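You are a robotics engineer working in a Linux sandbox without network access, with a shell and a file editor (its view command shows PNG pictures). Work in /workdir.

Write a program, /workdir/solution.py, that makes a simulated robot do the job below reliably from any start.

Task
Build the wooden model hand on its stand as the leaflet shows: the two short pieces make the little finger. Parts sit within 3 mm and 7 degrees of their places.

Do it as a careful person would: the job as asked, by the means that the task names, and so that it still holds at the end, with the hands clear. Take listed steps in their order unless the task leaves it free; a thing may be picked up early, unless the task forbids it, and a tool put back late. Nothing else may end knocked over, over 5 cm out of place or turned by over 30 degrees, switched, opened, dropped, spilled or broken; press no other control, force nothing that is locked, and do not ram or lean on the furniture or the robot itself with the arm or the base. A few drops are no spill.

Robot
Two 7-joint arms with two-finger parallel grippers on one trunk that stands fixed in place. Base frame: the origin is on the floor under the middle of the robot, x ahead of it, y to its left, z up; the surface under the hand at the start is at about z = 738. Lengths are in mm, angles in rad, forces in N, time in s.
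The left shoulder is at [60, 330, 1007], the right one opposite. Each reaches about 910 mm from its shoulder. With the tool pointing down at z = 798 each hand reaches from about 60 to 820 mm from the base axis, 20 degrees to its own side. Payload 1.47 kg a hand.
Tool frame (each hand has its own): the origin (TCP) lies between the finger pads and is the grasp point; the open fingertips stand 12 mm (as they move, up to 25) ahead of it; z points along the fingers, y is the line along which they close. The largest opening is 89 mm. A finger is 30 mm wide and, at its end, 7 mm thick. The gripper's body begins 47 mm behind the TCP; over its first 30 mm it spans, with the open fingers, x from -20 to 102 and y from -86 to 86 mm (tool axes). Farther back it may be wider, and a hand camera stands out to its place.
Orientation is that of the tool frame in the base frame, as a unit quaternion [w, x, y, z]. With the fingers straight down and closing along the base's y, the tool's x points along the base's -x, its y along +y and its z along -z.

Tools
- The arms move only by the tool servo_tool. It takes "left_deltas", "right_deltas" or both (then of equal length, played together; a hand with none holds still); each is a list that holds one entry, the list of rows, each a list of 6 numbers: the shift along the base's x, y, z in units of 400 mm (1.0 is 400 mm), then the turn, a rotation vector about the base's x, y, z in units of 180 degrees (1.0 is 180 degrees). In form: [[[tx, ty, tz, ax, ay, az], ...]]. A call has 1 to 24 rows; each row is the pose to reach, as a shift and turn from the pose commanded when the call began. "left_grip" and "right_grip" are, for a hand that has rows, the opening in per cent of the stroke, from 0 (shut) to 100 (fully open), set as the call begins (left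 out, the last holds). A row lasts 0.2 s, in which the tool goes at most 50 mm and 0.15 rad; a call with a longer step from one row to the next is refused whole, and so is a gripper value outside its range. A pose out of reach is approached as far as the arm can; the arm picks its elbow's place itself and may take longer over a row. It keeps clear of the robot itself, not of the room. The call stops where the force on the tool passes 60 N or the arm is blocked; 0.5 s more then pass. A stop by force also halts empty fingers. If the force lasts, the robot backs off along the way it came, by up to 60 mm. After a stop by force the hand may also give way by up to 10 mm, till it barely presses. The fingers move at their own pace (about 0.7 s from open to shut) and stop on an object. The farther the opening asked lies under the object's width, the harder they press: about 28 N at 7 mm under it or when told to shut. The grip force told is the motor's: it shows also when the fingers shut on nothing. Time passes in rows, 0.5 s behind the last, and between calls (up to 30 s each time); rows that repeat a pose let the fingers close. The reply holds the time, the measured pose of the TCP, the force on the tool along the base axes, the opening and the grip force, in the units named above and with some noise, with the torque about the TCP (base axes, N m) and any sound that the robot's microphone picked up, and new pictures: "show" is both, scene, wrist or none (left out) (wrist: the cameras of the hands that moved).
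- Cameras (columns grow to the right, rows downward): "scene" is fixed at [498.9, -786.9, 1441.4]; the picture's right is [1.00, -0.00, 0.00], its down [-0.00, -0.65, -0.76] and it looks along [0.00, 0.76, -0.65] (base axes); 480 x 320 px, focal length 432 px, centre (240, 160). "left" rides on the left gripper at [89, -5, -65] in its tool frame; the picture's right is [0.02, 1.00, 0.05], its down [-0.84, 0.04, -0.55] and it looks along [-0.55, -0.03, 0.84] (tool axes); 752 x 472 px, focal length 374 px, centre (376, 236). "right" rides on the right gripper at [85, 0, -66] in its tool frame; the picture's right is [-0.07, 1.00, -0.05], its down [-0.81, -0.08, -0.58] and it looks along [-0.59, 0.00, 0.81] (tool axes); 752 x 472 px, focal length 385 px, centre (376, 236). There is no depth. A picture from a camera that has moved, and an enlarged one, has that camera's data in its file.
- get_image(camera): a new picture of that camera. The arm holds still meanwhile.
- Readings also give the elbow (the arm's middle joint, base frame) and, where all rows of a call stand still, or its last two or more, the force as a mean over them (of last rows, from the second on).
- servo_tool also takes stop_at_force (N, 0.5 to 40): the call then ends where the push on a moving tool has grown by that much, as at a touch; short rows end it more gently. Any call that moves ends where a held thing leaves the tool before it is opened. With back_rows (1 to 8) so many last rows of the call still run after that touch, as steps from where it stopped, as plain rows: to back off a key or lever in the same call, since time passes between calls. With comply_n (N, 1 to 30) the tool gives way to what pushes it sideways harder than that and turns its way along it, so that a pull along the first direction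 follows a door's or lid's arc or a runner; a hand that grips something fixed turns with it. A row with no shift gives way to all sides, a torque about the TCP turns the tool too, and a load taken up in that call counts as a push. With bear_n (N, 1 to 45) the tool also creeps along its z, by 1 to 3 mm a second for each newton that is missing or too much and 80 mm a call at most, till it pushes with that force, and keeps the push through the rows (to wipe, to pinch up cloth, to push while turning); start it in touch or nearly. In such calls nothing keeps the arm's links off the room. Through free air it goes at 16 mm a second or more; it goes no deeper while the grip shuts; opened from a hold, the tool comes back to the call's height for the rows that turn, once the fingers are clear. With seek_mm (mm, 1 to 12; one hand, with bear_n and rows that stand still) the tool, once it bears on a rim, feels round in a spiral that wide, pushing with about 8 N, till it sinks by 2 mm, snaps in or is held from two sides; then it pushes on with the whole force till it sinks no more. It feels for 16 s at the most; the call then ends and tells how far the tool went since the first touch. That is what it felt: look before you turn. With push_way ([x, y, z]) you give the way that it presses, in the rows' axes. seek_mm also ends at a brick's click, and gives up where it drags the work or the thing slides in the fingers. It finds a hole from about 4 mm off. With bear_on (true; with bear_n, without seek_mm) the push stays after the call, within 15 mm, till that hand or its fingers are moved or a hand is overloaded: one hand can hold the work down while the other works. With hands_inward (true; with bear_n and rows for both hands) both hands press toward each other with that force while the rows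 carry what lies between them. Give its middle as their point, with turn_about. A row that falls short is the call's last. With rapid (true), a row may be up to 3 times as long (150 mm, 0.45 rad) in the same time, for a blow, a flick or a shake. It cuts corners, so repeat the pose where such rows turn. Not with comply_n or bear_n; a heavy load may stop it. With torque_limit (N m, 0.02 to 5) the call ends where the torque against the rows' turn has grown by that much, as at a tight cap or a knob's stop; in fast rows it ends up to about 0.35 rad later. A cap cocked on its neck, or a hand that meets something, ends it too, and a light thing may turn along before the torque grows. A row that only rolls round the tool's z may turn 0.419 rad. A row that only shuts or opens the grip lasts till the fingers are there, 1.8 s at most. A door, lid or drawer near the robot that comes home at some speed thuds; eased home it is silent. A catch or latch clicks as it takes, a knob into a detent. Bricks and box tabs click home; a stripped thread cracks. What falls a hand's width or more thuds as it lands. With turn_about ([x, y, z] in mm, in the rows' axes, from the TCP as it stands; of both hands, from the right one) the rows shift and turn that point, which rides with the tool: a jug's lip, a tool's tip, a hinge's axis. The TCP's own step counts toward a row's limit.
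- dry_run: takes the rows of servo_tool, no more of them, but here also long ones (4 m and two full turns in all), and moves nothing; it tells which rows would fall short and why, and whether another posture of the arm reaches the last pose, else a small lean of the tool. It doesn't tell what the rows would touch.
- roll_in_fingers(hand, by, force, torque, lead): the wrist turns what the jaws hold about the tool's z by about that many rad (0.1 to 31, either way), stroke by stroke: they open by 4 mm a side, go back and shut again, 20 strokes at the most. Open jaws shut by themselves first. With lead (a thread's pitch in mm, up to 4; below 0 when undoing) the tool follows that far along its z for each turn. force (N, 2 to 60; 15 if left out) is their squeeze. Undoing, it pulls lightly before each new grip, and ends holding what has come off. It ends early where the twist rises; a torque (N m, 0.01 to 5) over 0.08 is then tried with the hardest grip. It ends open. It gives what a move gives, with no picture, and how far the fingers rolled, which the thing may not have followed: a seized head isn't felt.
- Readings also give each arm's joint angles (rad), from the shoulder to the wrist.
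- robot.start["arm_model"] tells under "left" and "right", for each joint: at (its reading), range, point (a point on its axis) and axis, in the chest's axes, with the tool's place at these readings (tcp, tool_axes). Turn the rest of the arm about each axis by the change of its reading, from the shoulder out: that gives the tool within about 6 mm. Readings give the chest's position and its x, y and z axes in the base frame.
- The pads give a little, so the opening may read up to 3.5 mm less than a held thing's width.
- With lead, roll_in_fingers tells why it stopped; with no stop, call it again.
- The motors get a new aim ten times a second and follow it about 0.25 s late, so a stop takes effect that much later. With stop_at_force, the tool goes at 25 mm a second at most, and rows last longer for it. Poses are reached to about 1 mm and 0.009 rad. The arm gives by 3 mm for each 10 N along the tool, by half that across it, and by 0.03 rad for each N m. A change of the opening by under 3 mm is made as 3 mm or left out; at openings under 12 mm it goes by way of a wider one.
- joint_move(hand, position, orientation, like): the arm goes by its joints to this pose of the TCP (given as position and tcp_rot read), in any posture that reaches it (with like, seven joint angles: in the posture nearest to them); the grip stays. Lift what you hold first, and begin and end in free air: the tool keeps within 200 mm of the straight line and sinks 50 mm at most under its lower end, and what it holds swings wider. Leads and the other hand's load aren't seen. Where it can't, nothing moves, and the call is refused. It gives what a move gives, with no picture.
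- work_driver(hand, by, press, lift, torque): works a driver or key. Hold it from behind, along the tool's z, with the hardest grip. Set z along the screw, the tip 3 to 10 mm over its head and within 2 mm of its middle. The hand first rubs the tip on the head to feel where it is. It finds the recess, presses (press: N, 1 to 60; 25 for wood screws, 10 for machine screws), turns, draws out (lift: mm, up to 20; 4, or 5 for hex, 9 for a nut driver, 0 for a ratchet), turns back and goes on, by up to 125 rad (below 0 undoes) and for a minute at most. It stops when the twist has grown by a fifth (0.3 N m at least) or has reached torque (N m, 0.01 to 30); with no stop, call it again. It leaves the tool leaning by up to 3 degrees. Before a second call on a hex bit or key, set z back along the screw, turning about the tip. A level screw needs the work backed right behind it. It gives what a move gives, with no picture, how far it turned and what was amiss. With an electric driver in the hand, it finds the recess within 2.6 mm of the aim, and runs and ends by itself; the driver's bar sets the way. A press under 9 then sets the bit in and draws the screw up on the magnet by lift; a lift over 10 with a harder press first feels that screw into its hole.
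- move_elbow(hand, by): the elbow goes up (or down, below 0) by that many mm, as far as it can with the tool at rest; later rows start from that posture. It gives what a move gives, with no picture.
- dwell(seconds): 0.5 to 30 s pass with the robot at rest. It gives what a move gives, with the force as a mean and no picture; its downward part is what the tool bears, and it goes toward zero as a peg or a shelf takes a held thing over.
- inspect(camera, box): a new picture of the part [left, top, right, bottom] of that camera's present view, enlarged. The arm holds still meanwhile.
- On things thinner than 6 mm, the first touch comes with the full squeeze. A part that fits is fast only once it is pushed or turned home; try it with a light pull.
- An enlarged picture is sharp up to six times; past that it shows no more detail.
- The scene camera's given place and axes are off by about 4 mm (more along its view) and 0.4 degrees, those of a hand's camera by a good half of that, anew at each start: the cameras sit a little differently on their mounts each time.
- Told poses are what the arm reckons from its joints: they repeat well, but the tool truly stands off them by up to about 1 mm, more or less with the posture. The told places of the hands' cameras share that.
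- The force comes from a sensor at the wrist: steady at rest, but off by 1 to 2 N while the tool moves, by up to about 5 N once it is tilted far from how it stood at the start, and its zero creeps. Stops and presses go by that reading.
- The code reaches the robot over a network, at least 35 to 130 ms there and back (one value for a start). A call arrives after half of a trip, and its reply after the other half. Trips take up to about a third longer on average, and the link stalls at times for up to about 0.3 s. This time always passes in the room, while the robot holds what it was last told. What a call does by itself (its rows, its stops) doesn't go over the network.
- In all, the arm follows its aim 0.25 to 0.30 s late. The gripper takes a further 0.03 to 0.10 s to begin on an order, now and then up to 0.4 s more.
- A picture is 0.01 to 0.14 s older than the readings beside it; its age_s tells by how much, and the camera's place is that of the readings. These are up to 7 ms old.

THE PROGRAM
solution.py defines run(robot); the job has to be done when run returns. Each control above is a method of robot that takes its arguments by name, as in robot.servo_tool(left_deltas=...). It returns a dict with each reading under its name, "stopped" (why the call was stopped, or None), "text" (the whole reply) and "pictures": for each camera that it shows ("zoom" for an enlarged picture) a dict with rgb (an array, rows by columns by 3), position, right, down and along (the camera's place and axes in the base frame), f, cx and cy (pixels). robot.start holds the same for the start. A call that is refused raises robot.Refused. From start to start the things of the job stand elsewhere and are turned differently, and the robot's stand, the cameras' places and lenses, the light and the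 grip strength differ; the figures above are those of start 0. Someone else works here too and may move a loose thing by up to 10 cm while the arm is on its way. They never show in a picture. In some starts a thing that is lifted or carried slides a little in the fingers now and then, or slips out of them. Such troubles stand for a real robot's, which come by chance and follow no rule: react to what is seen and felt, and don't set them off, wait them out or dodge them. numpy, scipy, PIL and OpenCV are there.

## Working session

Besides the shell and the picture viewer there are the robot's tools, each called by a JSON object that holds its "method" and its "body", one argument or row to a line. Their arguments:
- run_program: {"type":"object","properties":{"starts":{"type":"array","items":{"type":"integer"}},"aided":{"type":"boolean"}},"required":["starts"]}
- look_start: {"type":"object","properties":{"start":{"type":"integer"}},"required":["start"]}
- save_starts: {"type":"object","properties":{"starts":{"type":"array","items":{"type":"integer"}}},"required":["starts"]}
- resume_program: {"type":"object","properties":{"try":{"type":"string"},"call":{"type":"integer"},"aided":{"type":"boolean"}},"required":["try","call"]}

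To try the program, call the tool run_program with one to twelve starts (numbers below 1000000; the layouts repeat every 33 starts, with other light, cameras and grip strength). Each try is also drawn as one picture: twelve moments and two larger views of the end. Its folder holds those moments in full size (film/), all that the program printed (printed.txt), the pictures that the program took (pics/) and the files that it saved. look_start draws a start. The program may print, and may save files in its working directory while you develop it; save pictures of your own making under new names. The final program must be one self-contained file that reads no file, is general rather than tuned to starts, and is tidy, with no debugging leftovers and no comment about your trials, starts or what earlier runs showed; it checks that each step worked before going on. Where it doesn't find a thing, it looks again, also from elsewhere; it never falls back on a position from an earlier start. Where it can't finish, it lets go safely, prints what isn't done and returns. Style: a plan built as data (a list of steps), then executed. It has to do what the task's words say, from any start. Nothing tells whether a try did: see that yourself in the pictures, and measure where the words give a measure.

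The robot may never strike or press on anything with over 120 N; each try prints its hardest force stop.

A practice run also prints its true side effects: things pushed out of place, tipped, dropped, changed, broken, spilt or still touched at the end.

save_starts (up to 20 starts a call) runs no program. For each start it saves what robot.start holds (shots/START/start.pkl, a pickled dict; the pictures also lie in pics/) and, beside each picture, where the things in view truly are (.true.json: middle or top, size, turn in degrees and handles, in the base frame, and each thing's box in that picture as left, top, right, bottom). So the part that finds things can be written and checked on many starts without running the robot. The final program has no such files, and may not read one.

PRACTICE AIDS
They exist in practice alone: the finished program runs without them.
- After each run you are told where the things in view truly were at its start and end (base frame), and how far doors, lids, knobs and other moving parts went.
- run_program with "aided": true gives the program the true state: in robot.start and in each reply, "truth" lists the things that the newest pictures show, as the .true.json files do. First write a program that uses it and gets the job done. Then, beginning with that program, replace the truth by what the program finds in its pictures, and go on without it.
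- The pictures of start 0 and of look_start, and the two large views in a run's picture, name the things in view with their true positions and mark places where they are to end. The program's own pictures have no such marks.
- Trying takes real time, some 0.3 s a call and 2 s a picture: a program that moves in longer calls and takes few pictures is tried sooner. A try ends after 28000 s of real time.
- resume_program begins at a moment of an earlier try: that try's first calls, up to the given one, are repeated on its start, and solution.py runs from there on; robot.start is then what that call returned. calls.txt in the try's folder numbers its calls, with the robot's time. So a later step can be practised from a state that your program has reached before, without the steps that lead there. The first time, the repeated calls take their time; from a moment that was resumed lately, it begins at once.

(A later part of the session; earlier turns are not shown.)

```bash
cd /workdir && cat src/c_*.py src/d_*.py
```

```text
# ------------------------------------------------------------------ vision

class Optics:
    """What the pictures have taught: the kit's size and how each camera really sits."""

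    def __init__(self):
        self.scale = 1.0
        self.trim = {name: np.zeros(6) for name in ("left", "right", "scene")}
        self.gains = {name: np.ones(3) for name in self.trim}

    def balance(self, camera, rgb):
        """Takes the brightest things in a whole picture as white."""
        pixels = cv2.blur(np.float32(rgb), (3, 3))[::4, ::4].reshape(-1, 3) + 1
        white = np.median(pixels[pixels.min(1) >= np.percentile(pixels.min(1), 95)], 0)
        self.gains[camera] = np.clip(white[1] / white, 0.9, 1.1)


# Outline points, the normals of the planes through them and the camera, how far out
# along those the edge lies, mm per pixel, how sure the edge is and how sure it should be.
Edges = namedtuple("Edges", "points planes gap grain trust expected")


def camera_pose(picture):
    pose = shift(picture["position"])
    pose[:3, :3] = np.array([picture[k] for k in ("right", "down", "along")]).T
    return pose


class View:
    """One picture, with its colour maps and a mask of what hides the table."""

    def __init__(self, picture, camera, optics):
        self.camera, self.optics = camera, optics
        self.told = camera_pose(picture)
        self.f = picture["f"]
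        self.middle = np.array([picture["cx"], picture["cy"]]) - 0.5
        self.rgb = picture["rgb"]
        r, g, b = cv2.split(cv2.GaussianBlur(np.float32(self.rgb * optics.gains[camera]), (0, 0), 0.9))
        total = r + g + b + 60
        self.warmth = (1.3 * r - 0.3 * g - b) / total
        self.redness = (r - g) / total
        self.light = (r + g + b) / 3
        self.hidden = np.zeros(r.shape, np.uint8)
        self.slack = np.zeros(3)
        self.doubt = 0.4
        self.mend_glare()

    def mend_glare(self):
        """Gives overexposed patches the colour of wood where wood surrounds them."""
        patches, count = ndimage.label((cv2.blur(self.rgb[..., 0], (3, 3)) > 240) & (self.warmth < 0.09))
        borders = cv2.dilate(np.float32(patches), None) * (patches == 0)
        wooden = ndimage.sum((self.warmth >= 0.09) - 0.22, borders, np.arange(count + 1)) > 0
        self.warmth[wooden[patches] & (patches > 0)] = 0.12

    @property
    def pose(self):
        trim = self.optics.trim[self.camera]
        return shift(self.slack) @ self.told @ shift(trim[:3]) @ turn(trim[3:])

    def stuffs(self):
        """Masks of wood, of the green mat, and of other pale and dark things."""
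        wood = (self.warmth > 0.065) & (self.redness > -0.01)
        mat = (self.redness < min(0.33 * np.percentile(self.redness, 4), -0.01)) & ~wood
        dark = self.light < 0.5 * np.percentile(self.light, 98)
        other = ~wood & ~mat
        masks = np.dstack([wood, mat, other & ~dark, other & dark])
        return np.float32(masks & (self.hidden == 0)[..., None])

    def project(self, points):
        """Pixels and depths of points given in the base frame."""
        pose = self.pose
        local = (points - pose[:3, 3]) @ pose[:3, :3]
        depth = np.maximum(local[..., 2], 1.0)
        return self.middle + self.f * local[..., :2] / depth[..., None], depth

    def read(self, image, pixels, outside=0, smooth=False):
        """The image's values at these pixels."""
        return ndimage.map_coordinates(image, [pixels[..., 1], pixels[..., 0]],
                                       order=int(smooth), cval=outside)

    def paint(self, mask, points, margin=0.0):
        """Fills the outline of a convex solid, widened by a margin in mm."""
        pixels, depth = self.project(points)
        if depth.min() > 1:
            hull = cv2.convexHull(np.int32(np.clip(np.round(pixels), -20000, 20000)))
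            cv2.fillConvexPoly(mask, hull, 1)
            if margin:
                width = int(min(2 * margin * self.f / depth.mean(), 200)) + 1
                cv2.polylines(mask, [hull], True, 1, width)

    def depth_of(self, solid):
        return self.project(solid.points.mean(0))[1]

    def cover(self, solids, margin=0.0):
        """The mask of what the wooden ones of these solids cover."""
        mask = np.zeros_like(self.hidden)
        for solid in solids:
            if solid.look != "dark":
                self.paint(mask, solid.points, margin)
        return mask

    def surroundings(self, part, parts):
        """Masks of what may stand in front of the part, and of the other parts behind it."""
        depth = max(map(self.depth_of, part.solids(self.optics.scale)))
        solids = [s for other in set(parts) - {part} for s in other.solids(self.optics.scale)]
        return (self.cover([s for s in solids if self.depth_of(s) < depth], 0.7) | self.hidden,
                self.cover([s for s in solids if self.depth_of(s) >= depth], 0.7))

    def rim(self, points):
        """Points along a convex solid's outline, and the outward normals in the picture."""
        pixels, depth = self.project(points)
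        order = cv2.convexHull(np.float32(pixels), returnPoints=False)[:, 0]
        order = np.r_[order, order[0]]
        sides = np.diff(pixels[order], axis=0)
        ends = np.r_[0, np.cumsum(np.linalg.norm(sides, axis=1) + 1e-9)]
        step = max(2.0, self.f / depth.mean(), ends[-1] / 150)
        at = np.arange(step / 2, ends[-1], step)
        side = np.searchsorted(ends, at) - 1
        share = ((at - ends[side]) / (ends[side + 1] - ends[side]))[:, None]
        found = points[order[side]] * (1 - share) + points[order[side + 1]] * share
        return found, unit(sides[side][:, ::-1] * [1, -1])

    def outline(self, part, surroundings, reach):
        """The part's outline as far as it is in sight: points, normals and looks."""
        solids = part.solids(self.optics.scale)
        rims = [self.rim(solid.points) for solid in solids]
        points, normals = (np.vstack(column) for column in zip(*rims))
        looks = np.concatenate([[s.look] * len(rim[0]) for s, rim in zip(solids, rims)])
        pixels, depth = self.project(points)
        front, behind = surroundings
        beyond = pixels + 2.5 * normals
        far = beyond + ((reach + 1.5) * self.f / depth)[:, None] * normals
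        clear = (self.read(front, beyond, 1) | self.read(front, pixels - normals, 1)) == 0
        clear &= self.read(behind, beyond) <= self.read(behind, far)
        clear &= (self.read(self.cover(solids), pixels + 1.5 * normals) == 0) | np.isin(looks, ("peg", "tenon"))
        return points[clear], normals[clear], looks[clear]

    def edges(self, part, surroundings, reach):
        """Seeks the picture's edges within reach (mm) of the part's outline."""
        points, normals, looks = self.outline(part, surroundings, reach)
        if not len(points):
            return None
        pixels, depth = self.project(points)
        grain = depth / self.f
        span = int(np.clip(reach / grain.mean(), 2, 120)) + 1
        steps = np.arange(-span - 2, span + 3)
        line = pixels[:, None] + steps[:, None] * normals[:, None]
        values = np.array([self.read(image, line, np.nan, True)
                           for image in (self.warmth, self.redness, self.light)])
        values[:, self.read(self.hidden, line) > 0] = np.nan
        warmth, redness, light = values[0], values[1], values[2] + 20
        colour = np.array([warmth * light, 1.5 * redness * light, 0.2 * light])
        change = np.linalg.norm(colour[..., 1:-3] - colour[..., 3:-1]
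                                + 0.5 * (colour[..., :-4] - colour[..., 4:]), axis=0)
        middle, before, after = change[:, 1:-1], change[:, :-2], change[:, 2:]
        warmer, redder, lighter = (v[:, 1:-5] - v[:, 5:-1] for v in (warmth, redness, 0.2 * np.log(light)))
        wood = warmth > 0.055
        dark, pegs = (looks == "dark")[:, None], (looks == "peg")[:, None] & wood[:, 5:-1]
        cue = np.select([dark, pegs], [redder - lighter, warmer - lighter], warmer)
        contrast = middle / light[:, 3:-3]
        peak = (middle >= before) & (middle > after) & (contrast > 0.045)
        peak &= np.where(dark | pegs, cue > 0.02, (warmth[:, 1:-5] > 0.04) | (light[:, 1:-5] > 250))
        merit = np.where(peak, np.minimum(contrast, 0.1) + np.clip(cue, 0, 0.15), 0)
        best = (np.arange(len(points)), np.argmax(merit * np.exp(-(steps[3:-3] / span) ** 2), 1))
        bend = np.minimum(before[best] - 2 * middle[best] + after[best], -1e-9)
        offset = steps[3:-3][best[1]] + 0.5 * (before[best] - after[best]) / bend
        trust = np.where(merit[best] > 0, np.clip(cue[best] / 0.06, 0.3, 1), 0)
        expected = np.where(wood[:, span + 5] & wood[:, span] & (looks == "wood"), 0.3, 1.0)
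        planes = np.c_[normals, -np.sum(normals * (pixels - self.middle), 1) / self.f]
        gap = np.where(trust > 0, offset, 0) * grain / np.linalg.norm(planes, axis=1)
        return Edges(points, unit(planes) @ self.pose[:3, :3].T, gap, grain, trust,
                     np.maximum(expected, trust))


UPRIGHT = np.array([20, 20, 1.0, 1e-4, 1e-4, 0.5])
OPTICS_SPREAD = {"scale": [0.05], "left": [2.0] * 3 + [0.004] * 3, "right": [2.0] * 3 + [0.004] * 3,
                 "scene": [5.0] * 3 + [0.008] * 3}


def fit(parts, views, spread=UPRIGHT, reaches=(6, 4, 2.5, 1.5, 1), around=(), calibrate=()):
    """Moves the parts till their outlines lie on the pictures' edges.

    spread tells how far a part may shift and turn (base axes). calibrate names what
    else is fitted: the kit's "scale" and the seats of cameras. Each part's support
    becomes the share of its outline that was found.
    """
    optics = views[0].optics
    cameras = list(optics.trim)
    size = 6 * len(parts)
    trims = size + 1
    slacks = trims + 6 * len(cameras)
    spreads = np.concatenate([np.broadcast_to(spread, (len(parts), 6)).ravel(),
                              *(np.multiply(OPTICS_SPREAD[name], 1 if name in calibrate else 1e-4)
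                                for name in ("scale", *cameras)),
                              np.repeat([view.doubt for view in views], 3)])
    gone = np.zeros(len(spreads))
    gone[trims:slacks] = np.concatenate([optics.trim[c] * (c in calibrate) for c in cameras])
    for view in views:
        view.slack = np.zeros(3)
    surroundings = {}
    for reach in reaches:
        normal = np.diag(spreads ** -2.0)
        pull = -gone / spreads ** 2
        tally = np.zeros((len(parts), 2))
        pivots = [part.middle(optics.scale) for part in parts]
        for v, view in enumerate(views):
            eye, axes = view.pose[:3, 3], view.pose[:3, :3]
            for p, part in enumerate(parts):
                if (v, p) not in surroundings or len(parts) > 1:
                    surroundings[v, p] = view.surroundings(part, [*parts, *around])
                edges = view.edges(part, surroundings[v, p], reach)
                if edges is None:
                    continue
                points, planes, gap, grain, trust, expected = edges
                tally[p] += trust @ np.exp(-(gap / (0.6 + 0.7 * grain)) ** 2), expected.sum()
                weight = trust / ((0.3 + grain) * (1 + (gap / (0.35 * reach + 0.5 * grain)) ** 2)) ** 2
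                slope = np.c_[planes, np.cross(points - pivots[p], planes),
                              np.sum(planes * (points - part.pose[:3, 3]), 1),
                              -planes @ axes, -np.cross(points - eye, planes) @ axes, -planes]
                first = trims + 6 * cameras.index(view.camera)
                at = np.r_[6 * p:6 * p + 6, size, first:first + 6, slacks + 3 * v:slacks + 3 * v + 3]
                normal[np.ix_(at, at)] += slope.T @ (slope * weight[:, None])
                pull[at] += slope.T @ (weight * gap)
        change = np.linalg.solve(normal, pull)
        gone += change
        for p, part in enumerate(parts):
            part.pose = nudged(part.pose, *change[6 * p:6 * p + 6].reshape(2, 3), pivots[p])
            part.support = tally[p, 0] / (tally[p, 1] + 5)
        optics.scale *= 1 + change[size]
        for camera, step in zip(cameras, change[trims:slacks].reshape(-1, 6)):
            optics.trim[camera] += step
        for view, step in zip(views, change[slacks:].reshape(-1, 3)):
            view.slack = view.slack + step


# -------------------------------------------------------------------- arms

STROKE = 88.7
EASY_POSTURE = np.array([0, 0, 0, 1.7, 0, 1.3, 0])
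SKEW = np.cross(np.eye(3)[:, None], -np.eye(3))

# A grip's tool pose is given in the frame of the part.
Grip = namedtuple("Grip", "cost tool width")


class Setback(Exception):
    """A step did not go as planned; it may be tried anew."""


class Link:
    """The robot's controls and its latest readings."""

    def __init__(self, robot):
        self.robot = robot
        self.readings = robot.start

    def call(self, control, **arguments):
        try:
            reply = getattr(self.robot, control)(**arguments)
        except self.robot.Refused as refusal:
            raise Setback(f"{control} was refused: {refusal}") from None
        if "left_position" in reply:
            self.readings = reply
        return reply


class Arm:
    """One arm: its readings, its kinematics and its plain moves."""

    def __init__(self, link, name):
        self.link, self.name = link, name
        start = link.robot.start
        model = start["arm_model"][name]
        chest = np.array(start["chest position"], float)
        self.zero = np.array(model["at"])
        self.limits = np.array(model["range"]) + [0.12, -0.12]
        self.limits[3] = [0.72, 2.75]
        self.points = np.array(model["point"]) + chest
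        self.axes = unit(np.array(model["axis"], float))
        self.skews = np.einsum("ji,ikl->jkl", self.axes, SKEW)
        self.tool = shift(model["tcp"] + chest)
        self.tool[:3, :3] = Rotation.from_matrix(np.array(model["tool_axes"]).T).as_matrix()
        self.shoulder = self.points[0]
        self.side = np.sign(self.shoulder[1])
        self.mount = inverse(self.pose) @ camera_pose(start["pictures"][name])
        self.held = None
        self.grip = None

    @property
    def pose(self):
        w, x, y, z = self.link.readings[f"{self.name}_tcp_rot"]
        pose = shift(self.link.readings[f"{self.name}_position"])
        pose[:3, :3] = Rotation.from_quat([x, y, z, w]).as_matrix()
        return pose

    @property
    def joints(self):
        return np.array(self.link.readings[f"{self.name}_joint angles"], float)

    @property
    def opening(self):
        return self.link.readings[f"{self.name}_opening"]

    def frames(self, joints):
        """The tool's pose, and a point and the axis of each joint."""
        a = (joints - self.zero)[:, None, None]
        turns = np.eye(3) + np.sin(a) * self.skews + (1 - np.cos(a)) * (self.skews @ self.skews)
        chain = np.tile(np.eye(4), (7, 1, 1))
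        chain[:, :3, :3] = turns
        chain[:, :3, 3] = self.points - np.einsum("jkl,jl->jk", turns, self.points)
        for j in range(1, 7):
            chain[j] = chain[j - 1] @ chain[j]
        points = np.einsum("jkl,jl->jk", chain[:, :3, :3], self.points) + chain[:, :3, 3]
        return chain[6] @ self.tool, points, np.einsum("jkl,jl->jk", chain[:, :3, :3], self.axes)

    def skeleton(self, joints):
        """Points along the middle of the links, from the shoulder to the flange."""
        tool, points, _ = self.frames(joints)
        knots = [points[0], points[3], points[4], carry(tool, -250 * Z), carry(tool, -200 * Z)]
        return np.vstack([np.linspace(a, b, n) for a, b, n in zip(knots, knots[1:], (6, 8, 3, 2))])

    def hulls(self):
        """Convex solids that enclose the arm as it stands, each with a margin."""
        hand = [(carry(self.pose, corners(*box)), 1.0 if i < 2 else 3.0)
                for i, box in enumerate(hand_boxes(self.opening))]
        bones = self.skeleton(self.joints)
        return hand + [(bones[i:i + 2], 62.0) for i in range(len(bones) - 1)]

    def strain(self, tool):
        """A quick cost of a pose from how far the arm stretches and the wrist rolls."""
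        out = carry(tool, -247 * Z) - self.shoulder
        across = unit(out - (out @ tool[:3, 2]) * tool[:3, 2])
        stretch = np.linalg.norm(out - 76 * across)
        if stretch > 640:
            return np.inf
        return (max(0, stretch - 540) / 70) ** 2 + 0.15 * angle(across + 0.5 * Z, tool[:3, 0]) ** 2

    def slope(self, joints, goal):
        """How the tool's pose changes with the joints, and how far it is from the goal."""
        tool, points, axes = self.frames(joints)
        move, rotvec = between(tool, goal)
        return np.vstack([np.cross(axes, tool[:3, 3] - points).T / 300, axes.T]), np.r_[move / 300, rotvec]

    def posture(self, goal):
        """Joint angles for this pose with the elbow up, or None."""
        if not np.isfinite(self.strain(goal)):
            return None
        rest = EASY_POSTURE.copy()
        rest[0] = self.axes[0, 2] * heading(carry(goal, -247 * Z) - self.shoulder)
        joints = rest.copy()
        weights = np.array([0.3, 0, 0.6, 0, 0.15, 0, 0])
        for count in range(40):
            slope, error = self.slope(joints, goal)
            if count > 10 and np.abs(error).max() < 3e-4:
                joints[6] = (joints[6] + np.pi) % (2 * np.pi) - np.pi
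                inside = np.all((joints > self.limits[:, 0]) & (joints < self.limits[:, 1]))
                nimble = np.linalg.svd(slope, compute_uv=False)[-1] > 0.04
                return joints if inside and nimble else None
            solver = np.linalg.solve(slope @ slope.T + 1e-4 * np.eye(6), slope).T
            ease = weights * (rest - joints) * (count < 10)
            step = solver @ (error - slope @ ease) + ease
            joints += step * min(1, 0.6 / max(np.abs(step).max(), 1e-9))
            joints[3] = max(joints[3], 0.55)
        return None

    def raised(self, joints, height):
        """The posture changed as little as it takes to have the TCP at least this high."""
        goal = self.frames(joints)[0]
        if goal[2, 3] >= height:
            return joints
        goal[2, 3] = height
        for _ in range(6):
            slope, error = self.slope(joints, goal)
            step = slope.T @ np.linalg.solve(slope @ slope.T + 0.003 * np.eye(6), error)
            joints = np.clip(joints + 0.8 * step, *self.limits.T)
        return joints

    def aimed(self, eye, target, roll=0.0):
        """The tool's pose that has the camera look from the eye at the target."""
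        along = unit(target - eye)
        right = unit(np.cross(along, Z + 0.5 * X))
        pose = shift(eye)
        pose[:3, :3] = np.array([right, np.cross(along, right), along]).T
        return pose @ turn(roll * Z) @ inverse(self.mount)

    def hold(self, part, width):
        self.held, self.grip = part, Grip(0, inverse(part.pose) @ self.pose, width)

    def moved(self, reply):
        """Carries the held part's pose along, and notices if it is gone."""
        if self.held:
            self.held.pose = self.pose @ inverse(self.grip.tool)
            if self.opening < 0.4 * self.grip.width:
                part, self.held = self.held, None
                raise Setback(f"the {part.kind} is no longer in the fingers")
        return reply["stopped"]

    def servo(self, rows, **options):
        rows = [[float(v) for v in np.r_[move / 400, rotvec / np.pi]] for move, rotvec in rows]
        return self.moved(self.link.call("servo_tool", **{f"{self.name}_deltas": [rows]}, **options))

    def slide(self, goal, pace=20.0, force=None):
        """Goes straight to the goal, by pace mm a row; returns why it stopped, if it did."""
        move, rotvec = between(self.pose, goal)
        if np.linalg.norm(rotvec) < 0.009:
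            rotvec = np.zeros(3)
        count = int(np.clip(np.ceil(max(np.linalg.norm(move) / pace,
                                        np.linalg.norm(rotvec) / 0.1)), 1, 23))
        shares = [*np.arange(1, count + 1) / count, 1.0]
        options = {"stop_at_force": force} if force else {}
        return self.servo([(move * s, rotvec * s) for s in shares], **options)

    def set_opening(self, width):
        percent = float(np.clip(100 * width / STROKE, 0, 100))
        self.servo([(np.zeros(3), np.zeros(3))] * 3, **{f"{self.name}_grip": percent})

    def swing(self, joints, halvings=2):
        """Goes by the joints to this posture, in shorter legs if the robot refuses a long one."""
        goal = self.frames(joints)[0]
        x, y, z, w = Rotation.from_matrix(goal[:3, :3]).as_quat().tolist()
        try:
            reply = self.link.call("joint_move", hand=self.name, position=goal[:3, 3].tolist(),
                                   orientation=[w, x, y, z], like=joints.tolist())
        except Setback:
            if not halvings:
                raise
            self.swing((self.joints + joints) / 2, halvings - 1)
            self.swing(joints, halvings - 1)
            return
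        stopped = self.moved(reply)
        if np.linalg.norm(between(self.pose, goal)[0]) > 10:
            raise Setback(f"the {self.name} arm fell short: {stopped}")
```

```bash
cd /workdir && cat src/e_*.py src/f_*.py
```

```text
# --------------------------------------------- finding what is on the table

WOOD, MAT, PALE, DARK = range(4)
TABLE_GUESS = 740.0
CELL = 4.0
GRID_LOW = np.array([180.0, -600.0])
GRID_SIZE = (220, 350)
BOARD_HEIGHT = 12.0
LEAFLET_LEAN = np.radians(35)
LOOSE = np.array([20, 20, 2.0, 0.15, 0.15, 0.5])


def summed(views, images, z):
    """The sum of the views' images, laid on the cells of a level plane."""
    plane = np.array([[0, CELL, GRID_LOW[0]], [CELL, 0, GRID_LOW[1]], [0, 0, z], [0, 0, 1]])
    total = 0
    for view, image in zip(views, images):
        lens = np.array([[view.f, 0, view.middle[0]], [0, view.f, view.middle[1]], [0, 0, 1]])
        total += cv2.warpPerspective(image, lens @ inverse(view.pose)[:3] @ plane, GRID_SIZE[::-1],
                                     flags=cv2.INTER_LINEAR | cv2.WARP_INVERSE_MAP)
    return total


def shares(views, stuffs, z):
    """For each cell of a level plane, the share of the views that show each stuff there."""
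    counts = summed(views, stuffs, z)
    seen = counts.sum(2, keepdims=True)
    return counts / np.maximum(seen, 1) * (seen > 2.5)


def table_height(views, guess):
    """The height at which the views agree best on where the mat shows."""
    stuffs = [view.stuffs() for view in views]
    heights = guess + np.arange(-36, 37, 2.0)
    mats = [shares(views, stuffs, z)[..., MAT] for z in heights]
    return heights[np.argmax([np.sum(np.square(np.gradient(mat))) for mat in mats])]


def places_of(cells):
    return GRID_LOW + CELL * np.asarray(cells)


def cells_at(image, places):
    return ndimage.map_coordinates(image, ((places - GRID_LOW) / CELL).T, order=0)


Leaflet = namedtuple("Leaflet", "middle back right half")


def longest_edge(points, ways):
    """The longest straight run among border points that face the same way."""
    line = max(((np.abs((points - p) @ w) < 6) & (ways @ w > 0.95) for p, w in zip(points, ways)), key=np.sum)
    edge, back = points[line], unit(ways[line].mean(0))
    along = np.linalg.svd(edge - edge.mean(0), full_matrices=False)[2][0]
    back = unit(back - (back @ along) * along)
    right = back[::-1] * [1, -1]
    stations = np.sort((edge - edge.mean(0)) @ right)
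    run = max(np.split(stations, np.flatnonzero(np.diff(stations) > 130) + 1), key=len)
    return Leaflet(edge.mean(0) + right * (run[0] + run[-1]) / 2, back, right, np.ptp(run) / 2 + 15)


def peaks(image, blur, count):
    """The places of an image's highest peaks."""
    image = ndimage.gaussian_filter(image, blur / CELL)
    tops = np.argwhere((image == ndimage.maximum_filter(image, 5)) & (image > 0.02 * image.max()))
    return places_of(tops[np.argsort(-image[tuple(tops.T)])[:count]])


def spins(count):
    return [turn(2 * np.pi * k / count * Z) for k in range(count)]


def freedom(part):
    return UPRIGHT if part.pose[2, 2] > 0.999 else LOOSE


def merit(part):
    return part.merit


class Survey:
    """What a set of whole pictures from several sides shows on the table."""

    def __init__(self, views, table):
        self.views, self.table = views, table
        self.optics = views[0].optics
        stuffs = [view.stuffs() for view in views]
        self.ground = shares(views, stuffs, table)
        self.raised = shares(views, stuffs, table + BOARD_HEIGHT)
        self.plain = self.raised[..., PALE] + self.raised[..., DARK]
        mat = ndimage.binary_opening(self.ground[..., MAT] > 0.6, iterations=2)
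        top = np.zeros(GRID_SIZE, np.uint8)
        if mat.any():
            cv2.fillConvexPoly(top, cv2.convexHull(np.int32(np.argwhere(mat)[:, ::-1])), 1)
        self.inland = ndimage.binary_erosion(top, iterations=8)
        self.leaflets = self.find_leaflets()
        self.top = ndimage.binary_dilation(top, iterations=4) & ~self.under_leaflets()
        votes = [np.dstack([cv2.erode(1.6 * s[..., MAT] + 0.8 * (s[..., PALE] + s[..., DARK]), None),
                            s.sum(2)]) for s in stuffs]
        layers = [summed(views, votes, table + h) for h in np.arange(0, 245, CELL)]
        self.wood = np.dstack([np.exp(-a[..., 0]) * (a[..., 1] > 2.5) for a in layers])
        self.parts = []

    def find_leaflets(self):
        """The lower edges of the kit's leaflet and of one that stands to its right."""
        mat = self.ground[..., MAT]
        pale = ndimage.gaussian_filter(self.ground[..., PALE] - mat, 1.0)
        slope = np.dstack(np.gradient(pale))
        border = (np.linalg.norm(slope, axis=2) > 0.15) & (np.abs(pale) < 0.4)
        points, ways = places_of(np.argwhere(border)), unit(slope[border])
        likely = np.sum(ways * unit(points), 1) > 0.25
        likely &= (cells_at(mat, points - 10 * ways) > 0.6) & (cells_at(pale, points + 10 * ways) > 0.4)
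        for depth in (60, 100, 135):
            likely &= cells_at(mat, points + depth * ways) < 0.5
        leaflets = []
        while len(leaflets) < 2 and likely.sum() > 20:
            leaflet = longest_edge(points[likely], ways[likely])
            if leaflet.half < 45:
                break
            leaflets.append(leaflet)
            likely &= (ways @ leaflet.back > 0.8) & ((points - leaflet.middle) @ leaflet.right > leaflet.half)
        return leaflets

    def under_leaflets(self):
        places = places_of(np.dstack(np.indices(GRID_SIZE)))
        under = np.zeros(GRID_SIZE, bool)
        for middle, back, right, half in self.leaflets:
            under |= ((places - middle) @ back > 0) & (np.abs((places - middle) @ right) < half)
        return under

    def wood_at(self, points):
        cells = (points - np.r_[GRID_LOW, self.table]) / CELL
        return ndimage.map_coordinates(self.wood, np.moveaxis(cells, -1, 0), order=0)

    def likeness(self, kind, poses):
        """How much more wood there is inside the part than around it, at each pose."""
        inside, around = (
            self.wood_at(probes[kind] * self.optics.scale @ poses[:, :3, :3].transpose(0, 2, 1)
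                         + poses[:, None, :3, 3]).mean(1) for probes in (INSIDE, AROUND))
        return inside - around

    def likeliest(self, kind, place, levels, rests):
        offsets = lattice([-2, -2], [2, 2], 1) * (2 if kind in PIECES else 5)
        spots = [shift([*place + offset, self.table + level]) for offset in offsets for level in levels]
        poses = (np.array(spots)[:, None] @ np.array(rests)).reshape(-1, 4, 4)
        likeness = self.likeness(kind, poses)
        return poses[likeness.argmax()], likeness.max()

    def guesses(self, kind, place, levels):
        """The likeliest poses of a part near a place, upright or lying, and their likeness."""
        scale = self.optics.scale
        large = kind not in PIECES
        lying = [shift(RADIUS[kind] * scale * Z) @ turn(side * np.pi / 2 * X)
                 @ shift(-HEIGHT[kind] * scale / 2 * Z) for side in ((1, -1) if large else (1,))]
        rests = spins(24 if large else 1)
        if kind != "stand":
            rests += [spin @ rest for spin in spins(24) for rest in lying]
        pose, likeness = self.likeliest(kind, place, levels, rests)
        if large or pose[2, 2] < 0.5:
            return [pose, nudged(pose, 0 * Z, np.pi * Z, Part(kind, pose).middle(scale))], likeness
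        return [shift([*pose[:2, 3], self.table + level]) for level in levels], likeness

    def levels_at(self, place):
        """The heights above the table on which a piece may rest: its own, and that of the board."""
        row, column = np.int32((place - GRID_LOW) / CELL)
        below = self.plain[max(row - 4, 0):row + 5, max(column - 4, 0):column + 5]
        return [0, BOARD_HEIGHT * self.optics.scale][:1 + (below.mean() > 0.25)]

    def match(self, kind, poses, close_ups=(), built=()):
        """The part at that one of the poses which fits the pictures best."""
        tries = [Part(kind, pose, built) for pose in poses]
        near = [p for p in self.parts if np.linalg.norm(p.pose[:3, 3] - poses[0][:3, 3]) < 160]
        for part in tries:
            fit([part], [*self.views, *close_ups], freedom(part), (5, 3, 2, 2), near)
            part.merit = part.support + 0.5 * self.likeness(kind, part.pose[None])[0]
        return max(tries, key=merit)

    def accept(self, part):
        """Notes a part as found and takes its wood out of the search."""
        self.parts.append(part)
        skin = carry(part.pose, SKIN[part.kind] * self.optics.scale)
        cells = np.round((skin - np.r_[GRID_LOW, self.table]) / CELL).astype(int)
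        low = np.maximum(cells.min(0) - 4, 0)
        block = self.wood[tuple(slice(a, b) for a, b in zip(low, cells.max(0) + 5))]
        mask = np.zeros(block.shape, bool)
        mask[tuple(np.clip(cells - low, 0, np.array(block.shape) - 1).T)] = True
        block[ndimage.binary_fill_holes(ndimage.binary_dilation(mask))] = 0

    def stand_places(self):
        """Where wood stands in the middle of a plain ring."""
        ring = np.abs(np.hypot(*np.indices((25, 25)) - 12) * CELL - 40) < 6
        ringed = ndimage.percentile_filter(self.plain, 30, footprint=ring)
        return self.bulks(self.wood[..., 2:16].mean(2) * ringed)

    def bulks(self, column):
        return peaks((column - ndimage.gaussian_filter(column, 40 / CELL)) * self.top, 12, 12)

    def find_large(self, kind, places, level=0.0, built=()):
        """The stand or the palm at one of these places."""
        guesses = sorted((self.guesses(kind, place, [level]) for place in places), key=lambda g: -g[1])
        found = [self.match(kind, poses, built=built) for poses, likeness in guesses[:4] if likeness > 0.15]
        if not found or max(map(merit, found)) < 0.45:
            raise Setback(f"the {kind} is not in sight")
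        return self.match(kind, [max(found, key=merit).pose], built=built)

    def find_pieces(self, wanted, close_ups, mistakes):
        """Accepts as many of the wanted pieces as can be made out; doubtful ones get close-ups."""
        scale, wanted, found = self.optics.scale, list(wanted), []

        def readings(place, margin, extra=()):
            guesses = {kind: self.guesses(kind, place, self.levels_at(place)) for kind in sorted(set(wanted))}
            enough = max([0.5] + [likeness for _, likeness in guesses.values()]) - margin
            parts = [self.match(kind, poses, extra) for kind, (poses, likeness) in guesses.items()
                     if likeness > enough]
            for part in parts:
                part.merit -= 0.12 * sum(part.kind == old.kind and overlap(part, old) for old in mistakes)
            return parts

        def overlap(a, b):
            return np.linalg.norm((a.middle(scale) - b.middle(scale))[:2]) < 13

        def take(tries, enough):
            for part in sorted(tries, key=merit, reverse=True):
                if part.merit > enough and part.kind in wanted and not any(overlap(part, p) for p in found):
                    self.accept(part)
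                    wanted.remove(part.kind)
                    found.append(part)

        column = self.wood[..., 2:12].mean(2) + self.wood[..., 2:4].mean(2) / 2
        places = peaks((column - ndimage.grey_opening(column, 9)) * self.top, 4, 30)
        tries = [readings(place, 0.2) for place in places]
        take(sum(tries, []), 1.12)
        doubtful = [(max(map(merit, parts)), tuple(place)) for place, parts in zip(places, tries)
                    if parts and wanted and not any(overlap(parts[0], p) for p in found)]
        take([part for _, place in sorted(doubtful, reverse=True)[:len(wanted) + 2]
              for part in readings(np.array(place), 0.45, close_ups(np.r_[place, self.table + 25], 45))], 0.88)
        return found

    def clutter(self):
        """Points, each with a radius, on all that is no part of the kit."""
        places = places_of(np.dstack(np.indices(GRID_SIZE)))
        open_top = self.inland & ~self.under_leaflets()
        boards = ndimage.binary_opening((self.plain > 0.6) & (self.raised[..., MAT] < 0.15), iterations=2) & self.top
        heights = np.where(ndimage.binary_erosion(boards, iterations=3), 17.5, 11.0) * self.optics.scale
        clouds = [padded(np.c_[places[boards], self.table + heights[boards]], 2.0)]
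        for part in self.parts:
            skin = np.ones(GRID_SIZE, bool)
            skin[tuple(np.int32((part.points(SKIN, self.optics.scale)[:, :2] - GRID_LOW) / CELL + 0.5).T)] = False
            open_top &= ndimage.distance_transform_edt(skin) * CELL > 14
        wood = ndimage.maximum_filter(self.wood, (1, 1, 3))[..., 4:] > 0.45
        heights = CELL * (3 + np.cumprod(wood, 2).sum(2)) * open_top
        heights[heights > 80] += 40
        for height in np.arange(14, heights.max(), 6.0):
            clouds.append(padded(np.insert(places[heights > height], 2, self.table + height, 1), 4.0))
        for middle, back, right, half in self.leaflets:
            across, up = lattice([-half, 0], [half, 285], 15).T
            sheet = middle + np.outer(across, right) + np.outer(up * np.tan(LEAFLET_LEAN) + 6, back)
            clouds.append(padded(np.c_[sheet, self.table + up], 13.0))
        for middle, back, right, _ in self.leaflets[:1]:
            across, up = lattice([-800, 0], [800, 800], 60).T
            clouds.append(padded(np.c_[middle + np.outer(across, right) + 245 * back, self.table + up], 45.0))
        return np.vstack(clouds)

    def free_spots(self):
        """Places on the bare mat, the handiest first."""
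        bare = (self.ground[..., MAT] > 0.5) & ~self.under_leaflets()
        space = np.minimum(ndimage.distance_transform_edt(bare) * CELL, 80)
        places = places_of(np.dstack(np.indices(GRID_SIZE)))
        worth = np.where(space > 40, space - 0.2 * np.linalg.norm(places - [480, 0], axis=2), -np.inf)
        spots = []
        while len(spots) < 5 and np.isfinite(worth.max()):
            spots.append(places.reshape(-1, 2)[worth.argmax()])
            worth[np.linalg.norm(places - spots[-1], axis=2) < 90] = -np.inf
        return [np.r_[spot, self.table] for spot in spots]


# ------------------------------------------------ grips, reaches and routes

HAND_MARGINS = np.array([0, 0, 0, 0, 2, 2, 2, 2, 6, 6, 8, 8, 10, 10, 10])
ARM_RADIUS = 65.0
AMPLE = 16.0
SPARE = 11.0
BACK_OFF = 80.0
LIFT = 80.0
LEVERS = np.array([600, 600, 450, 450, 280, 280, 110])

# A reach is the tool's pose at a place, with the postures from which the empty hand
# and the loaded hand get there.
Place = namedtuple("Place", "cost pose up")
Reach = namedtuple("Reach", "cost place tool empty loaded")
Move = namedtuple("Move", "cost arm part grip take give")


def padded(points, radius):
    return np.c_[points, np.full(len(points), radius)]


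class Room:
    """What an arm has to keep clear of: the table, and points with a radius each."""

    def __init__(self, table, clouds):
        cloud = np.float32(np.vstack(clouds))
        self.table, self.points, self.radii = table, cloud[:, :3].T.copy(), cloud[:, 3].copy()

    def gap(self, pose, groups):
        """The least distance, up to AMPLE, from groups of boxes with margins that ride on a pose."""
        local = np.float32(pose[:3, :3].T) @ (self.points - np.float32(pose[:3, 3:]))
        least = AMPLE
        for boxes, margins in groups:
            lowest = pose[2, 3] + (boxes * pose[2, :3]).min(1).sum(1)
            low, high = np.float32(boxes).transpose(1, 0, 2)[..., None]
            outside = np.maximum(low.min(0) - local, local - high.max(0)).max(0)
            near = outside < self.radii + AMPLE + np.max(margins)
            over = np.maximum(low - local[:, near], local[:, near] - high)
            gaps = np.linalg.norm(np.maximum(over, 0), axis=1) + np.minimum(over.max(1), 0)
            gaps = (gaps - self.radii[near]).min(1, initial=np.inf)
            least = min(least, np.min(np.minimum(gaps, lowest - self.table) - margins))
        return least

    def hand_gap(self, tool, opening):
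        boxes = hand_boxes(opening)
        return self.gap(tool, [(boxes[:4], HAND_MARGINS[:4]), (boxes[4:], HAND_MARGINS[4:])])

    def arm_gap(self, arm, joints):
        bones = np.float32(arm.skeleton(joints)[3:])
        high = self.points[2] + self.radii > bones[:, 2].min() - ARM_RADIUS - AMPLE
        gaps = np.linalg.norm(self.points[:, high] - bones[..., None], axis=1) - self.radii[high]
        return gaps.min(initial=bones[:, 2].min() - self.table) - ARM_RADIUS

    def reach(self, arm, grip, place, least):
        """How the arm gets to a part at this place and away again, or None."""
        tool = place.pose @ grip.tool
        backed = [tool @ shift(-d * Z) for d in np.linspace(0, BACK_OFF, 4)]
        lifted = [nudged(tool, d * place.up) for d in np.linspace(0, LIFT, 4)]
        gap = AMPLE
        for poses, opening in ((backed, grip.width + SPARE), (lifted, grip.width - 1.2)):
            for pose in poses:
                gap = min(gap, self.hand_gap(pose, opening))
                if gap < least:
                    return None
        postures = []
        for pose in (lifted[-1], backed[-1], tool):
            postures.append(arm.posture(pose))
            if postures[-1] is None or self.arm_gap(arm, postures[-1]) < 5:
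                return None
        if np.ptp(postures, axis=0)[:6].max() > 0.8:
            return None
        return Reach(place.cost + arm.strain(tool) + max(0, 3 / gap - 0.4), place, tool, postures[1], postures[0])

    def best_reach(self, arm, grip, ranked, least, bound=np.inf):
        best = None
        for cost, place in ranked:
            if cost >= bound:
                break
            reach = self.reach(arm, grip, place, least)
            if reach and reach.cost < bound:
                best, bound = reach, reach.cost - 0.1
        return best

    def route(self, arm, goal, load):
        """Postures that lead to the goal; load holds the corners of the held part's box."""
        def gap(joints):
            tool = arm.frames(joints)[0]
            gaps = [self.hand_gap(tool, arm.opening), self.arm_gap(arm, joints)]
            return min(gaps + [self.gap(tool @ inverse(arm.grip.tool), [(load[None], 0)])] if arm.held else gaps)

        def free(a, b):
            shares = np.linspace(0, 1, int(np.linalg.norm((b - a) * LEVERS) / 20) + 3)[1:]
            for share in np.random.default_rng(0).permutation(shares):
                joints = a + share * (b - a)
                needed = min(there - 1.5 + 0.08 * np.linalg.norm((joints - end) * LEVERS) for end, there in ends)
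                sunk = min(arm.frames(a)[0][2, 3], arm.frames(b)[0][2, 3]) - arm.frames(joints)[0][2, 3]
                if sunk > 35 or gap(joints) < min(needed, AMPLE - 1):
                    return False
            return True

        start = arm.joints
        ends = [(start, gap(start)), (goal, gap(goal))]
        for height in (120, 190, 270, 350, 450):
            ahead = [arm.raised(start + share * (goal - start), self.table + height)
                     for share in np.linspace(0, 1, 5)] + [goal]
            path = [start]
            while ahead:
                index = next((i for i in reversed(range(len(ahead))) if free(path[-1], ahead[i])), None)
                if index is None:
                    break
                path, ahead = path + [ahead[index]], ahead[index + 1:]
            if not ahead:
                return path[1:]
        raise Setback(f"the {arm.name} arm has no free way")


def pinches(width, low, high):
    """Grips on an upright stem that touch it between two heights."""
    tip = finger_reach(width)
    pad = lattice([-15, 0, -38], [15, 0, 0], 1) + tip * Z
    for pitch, overhang in itertools.product(np.radians([-20, 0, 20, 40, 60, 75, 90]),
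                                             (4.5, 8, 11.5, 15, 18.5, 22)):
        tool = turn(-pitch * Y) @ turn(np.pi * X)
        across, _, heights = carry(tool, pad).T
        line = np.abs(across - across.max() + overhang) < 0.6
        tool = shift([overhang - across.max(), 0, low - heights[line].min()]) @ tool
        length = min(np.ptp(heights[line]), high - low)
        x, _, z = carry(inverse(tool), (low + length / 2) * Z)
        inset = min(15 - abs(x), tip - z + 4)
        if length > 5:
            weakness = (max(0, 20 - length) / 9) ** 2 + (max(0, 13 - inset) / 7) ** 2
            yield Grip(0.5 * pitch ** 2 + weakness, tool, width)


def grips_on(kind, scale):
    if kind in PIECES:
        top = HEIGHT[kind] - (PEG_LENGTH if "joint" in kind else 2) - 1
        return [grip for share in (0.38, 0.27, 0.58)
                for grip in pinches(*scale * np.array([2 * RADIUS[kind], share * HEIGHT[kind], top]))]
    peg_foot = shift(scale * SEATS["middle"][:3, 3])
    grips = [Grip(cost, spin @ tool, width) for cost, tool, width in pinches(*scale * np.array([32, 37, 60]))
             for spin in spins(2)]
    grips += [Grip(cost + 3, peg_foot @ spin @ tool, width)
              for cost, tool, width in pinches(*scale * np.array([5.8, 2.5, 10.2])) for spin in spins(12)]
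    itself = Room(-np.inf, [padded(scale * SKIN[kind], 0)])
    return [grip for grip in grips if itself.hand_gap(grip.tool, grip.width + SPARE) > 1.2]


def places(kind, pose, up, preference=0.0):
    """The poses that a part cannot be told apart in; the pose itself is preferred by so much."""
    return [Place(preference * (1 - spin[0, 0]), pose @ spin, up) for spin in spins(24 if kind in PIECES else 1)]


def ranked(arm, grip, options):
    costs = [(place.cost + arm.strain(place.pose @ grip.tool), place) for place in options]
    return sorted(costs, key=lambda entry: entry[0])


def best_move(rooms, part, grips, goals, bound=np.inf):
    """The cheapest way for one hand to bring the part to one of the goals, or None."""
    axis = part.pose[:3, 2]
    starts = places(part.kind, part.pose, axis if axis[2] > 0.7 else Z)
    if part.kind in PIECES and abs(axis[2]) < 0.7:
        starts = [Place(0, part.pose @ turn(heading(-part.pose[2]) * Z), Z)]
    options = [(arm, grip, ranked(arm, grip, starts), ranked(arm, grip, goals)) for arm in rooms for grip in grips]
    best = None
    for arm, grip, takes, gives in sorted(options, key=lambda o: o[1].cost + o[2][0][0] + o[3][0][0]):
        if grip.cost + takes[0][0] + gives[0][0] >= bound:
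            break
        take = rooms[arm].best_reach(arm, grip, takes, 1.8, bound - grip.cost - gives[0][0])
        give = take and rooms[arm].best_reach(arm, grip, gives, 0.8, bound - grip.cost - take.cost)
        if give:
            best = Move(grip.cost + take.cost + give.cost, arm, part, grip, take, give)
            bound = best.cost - 0.1
    return best
```

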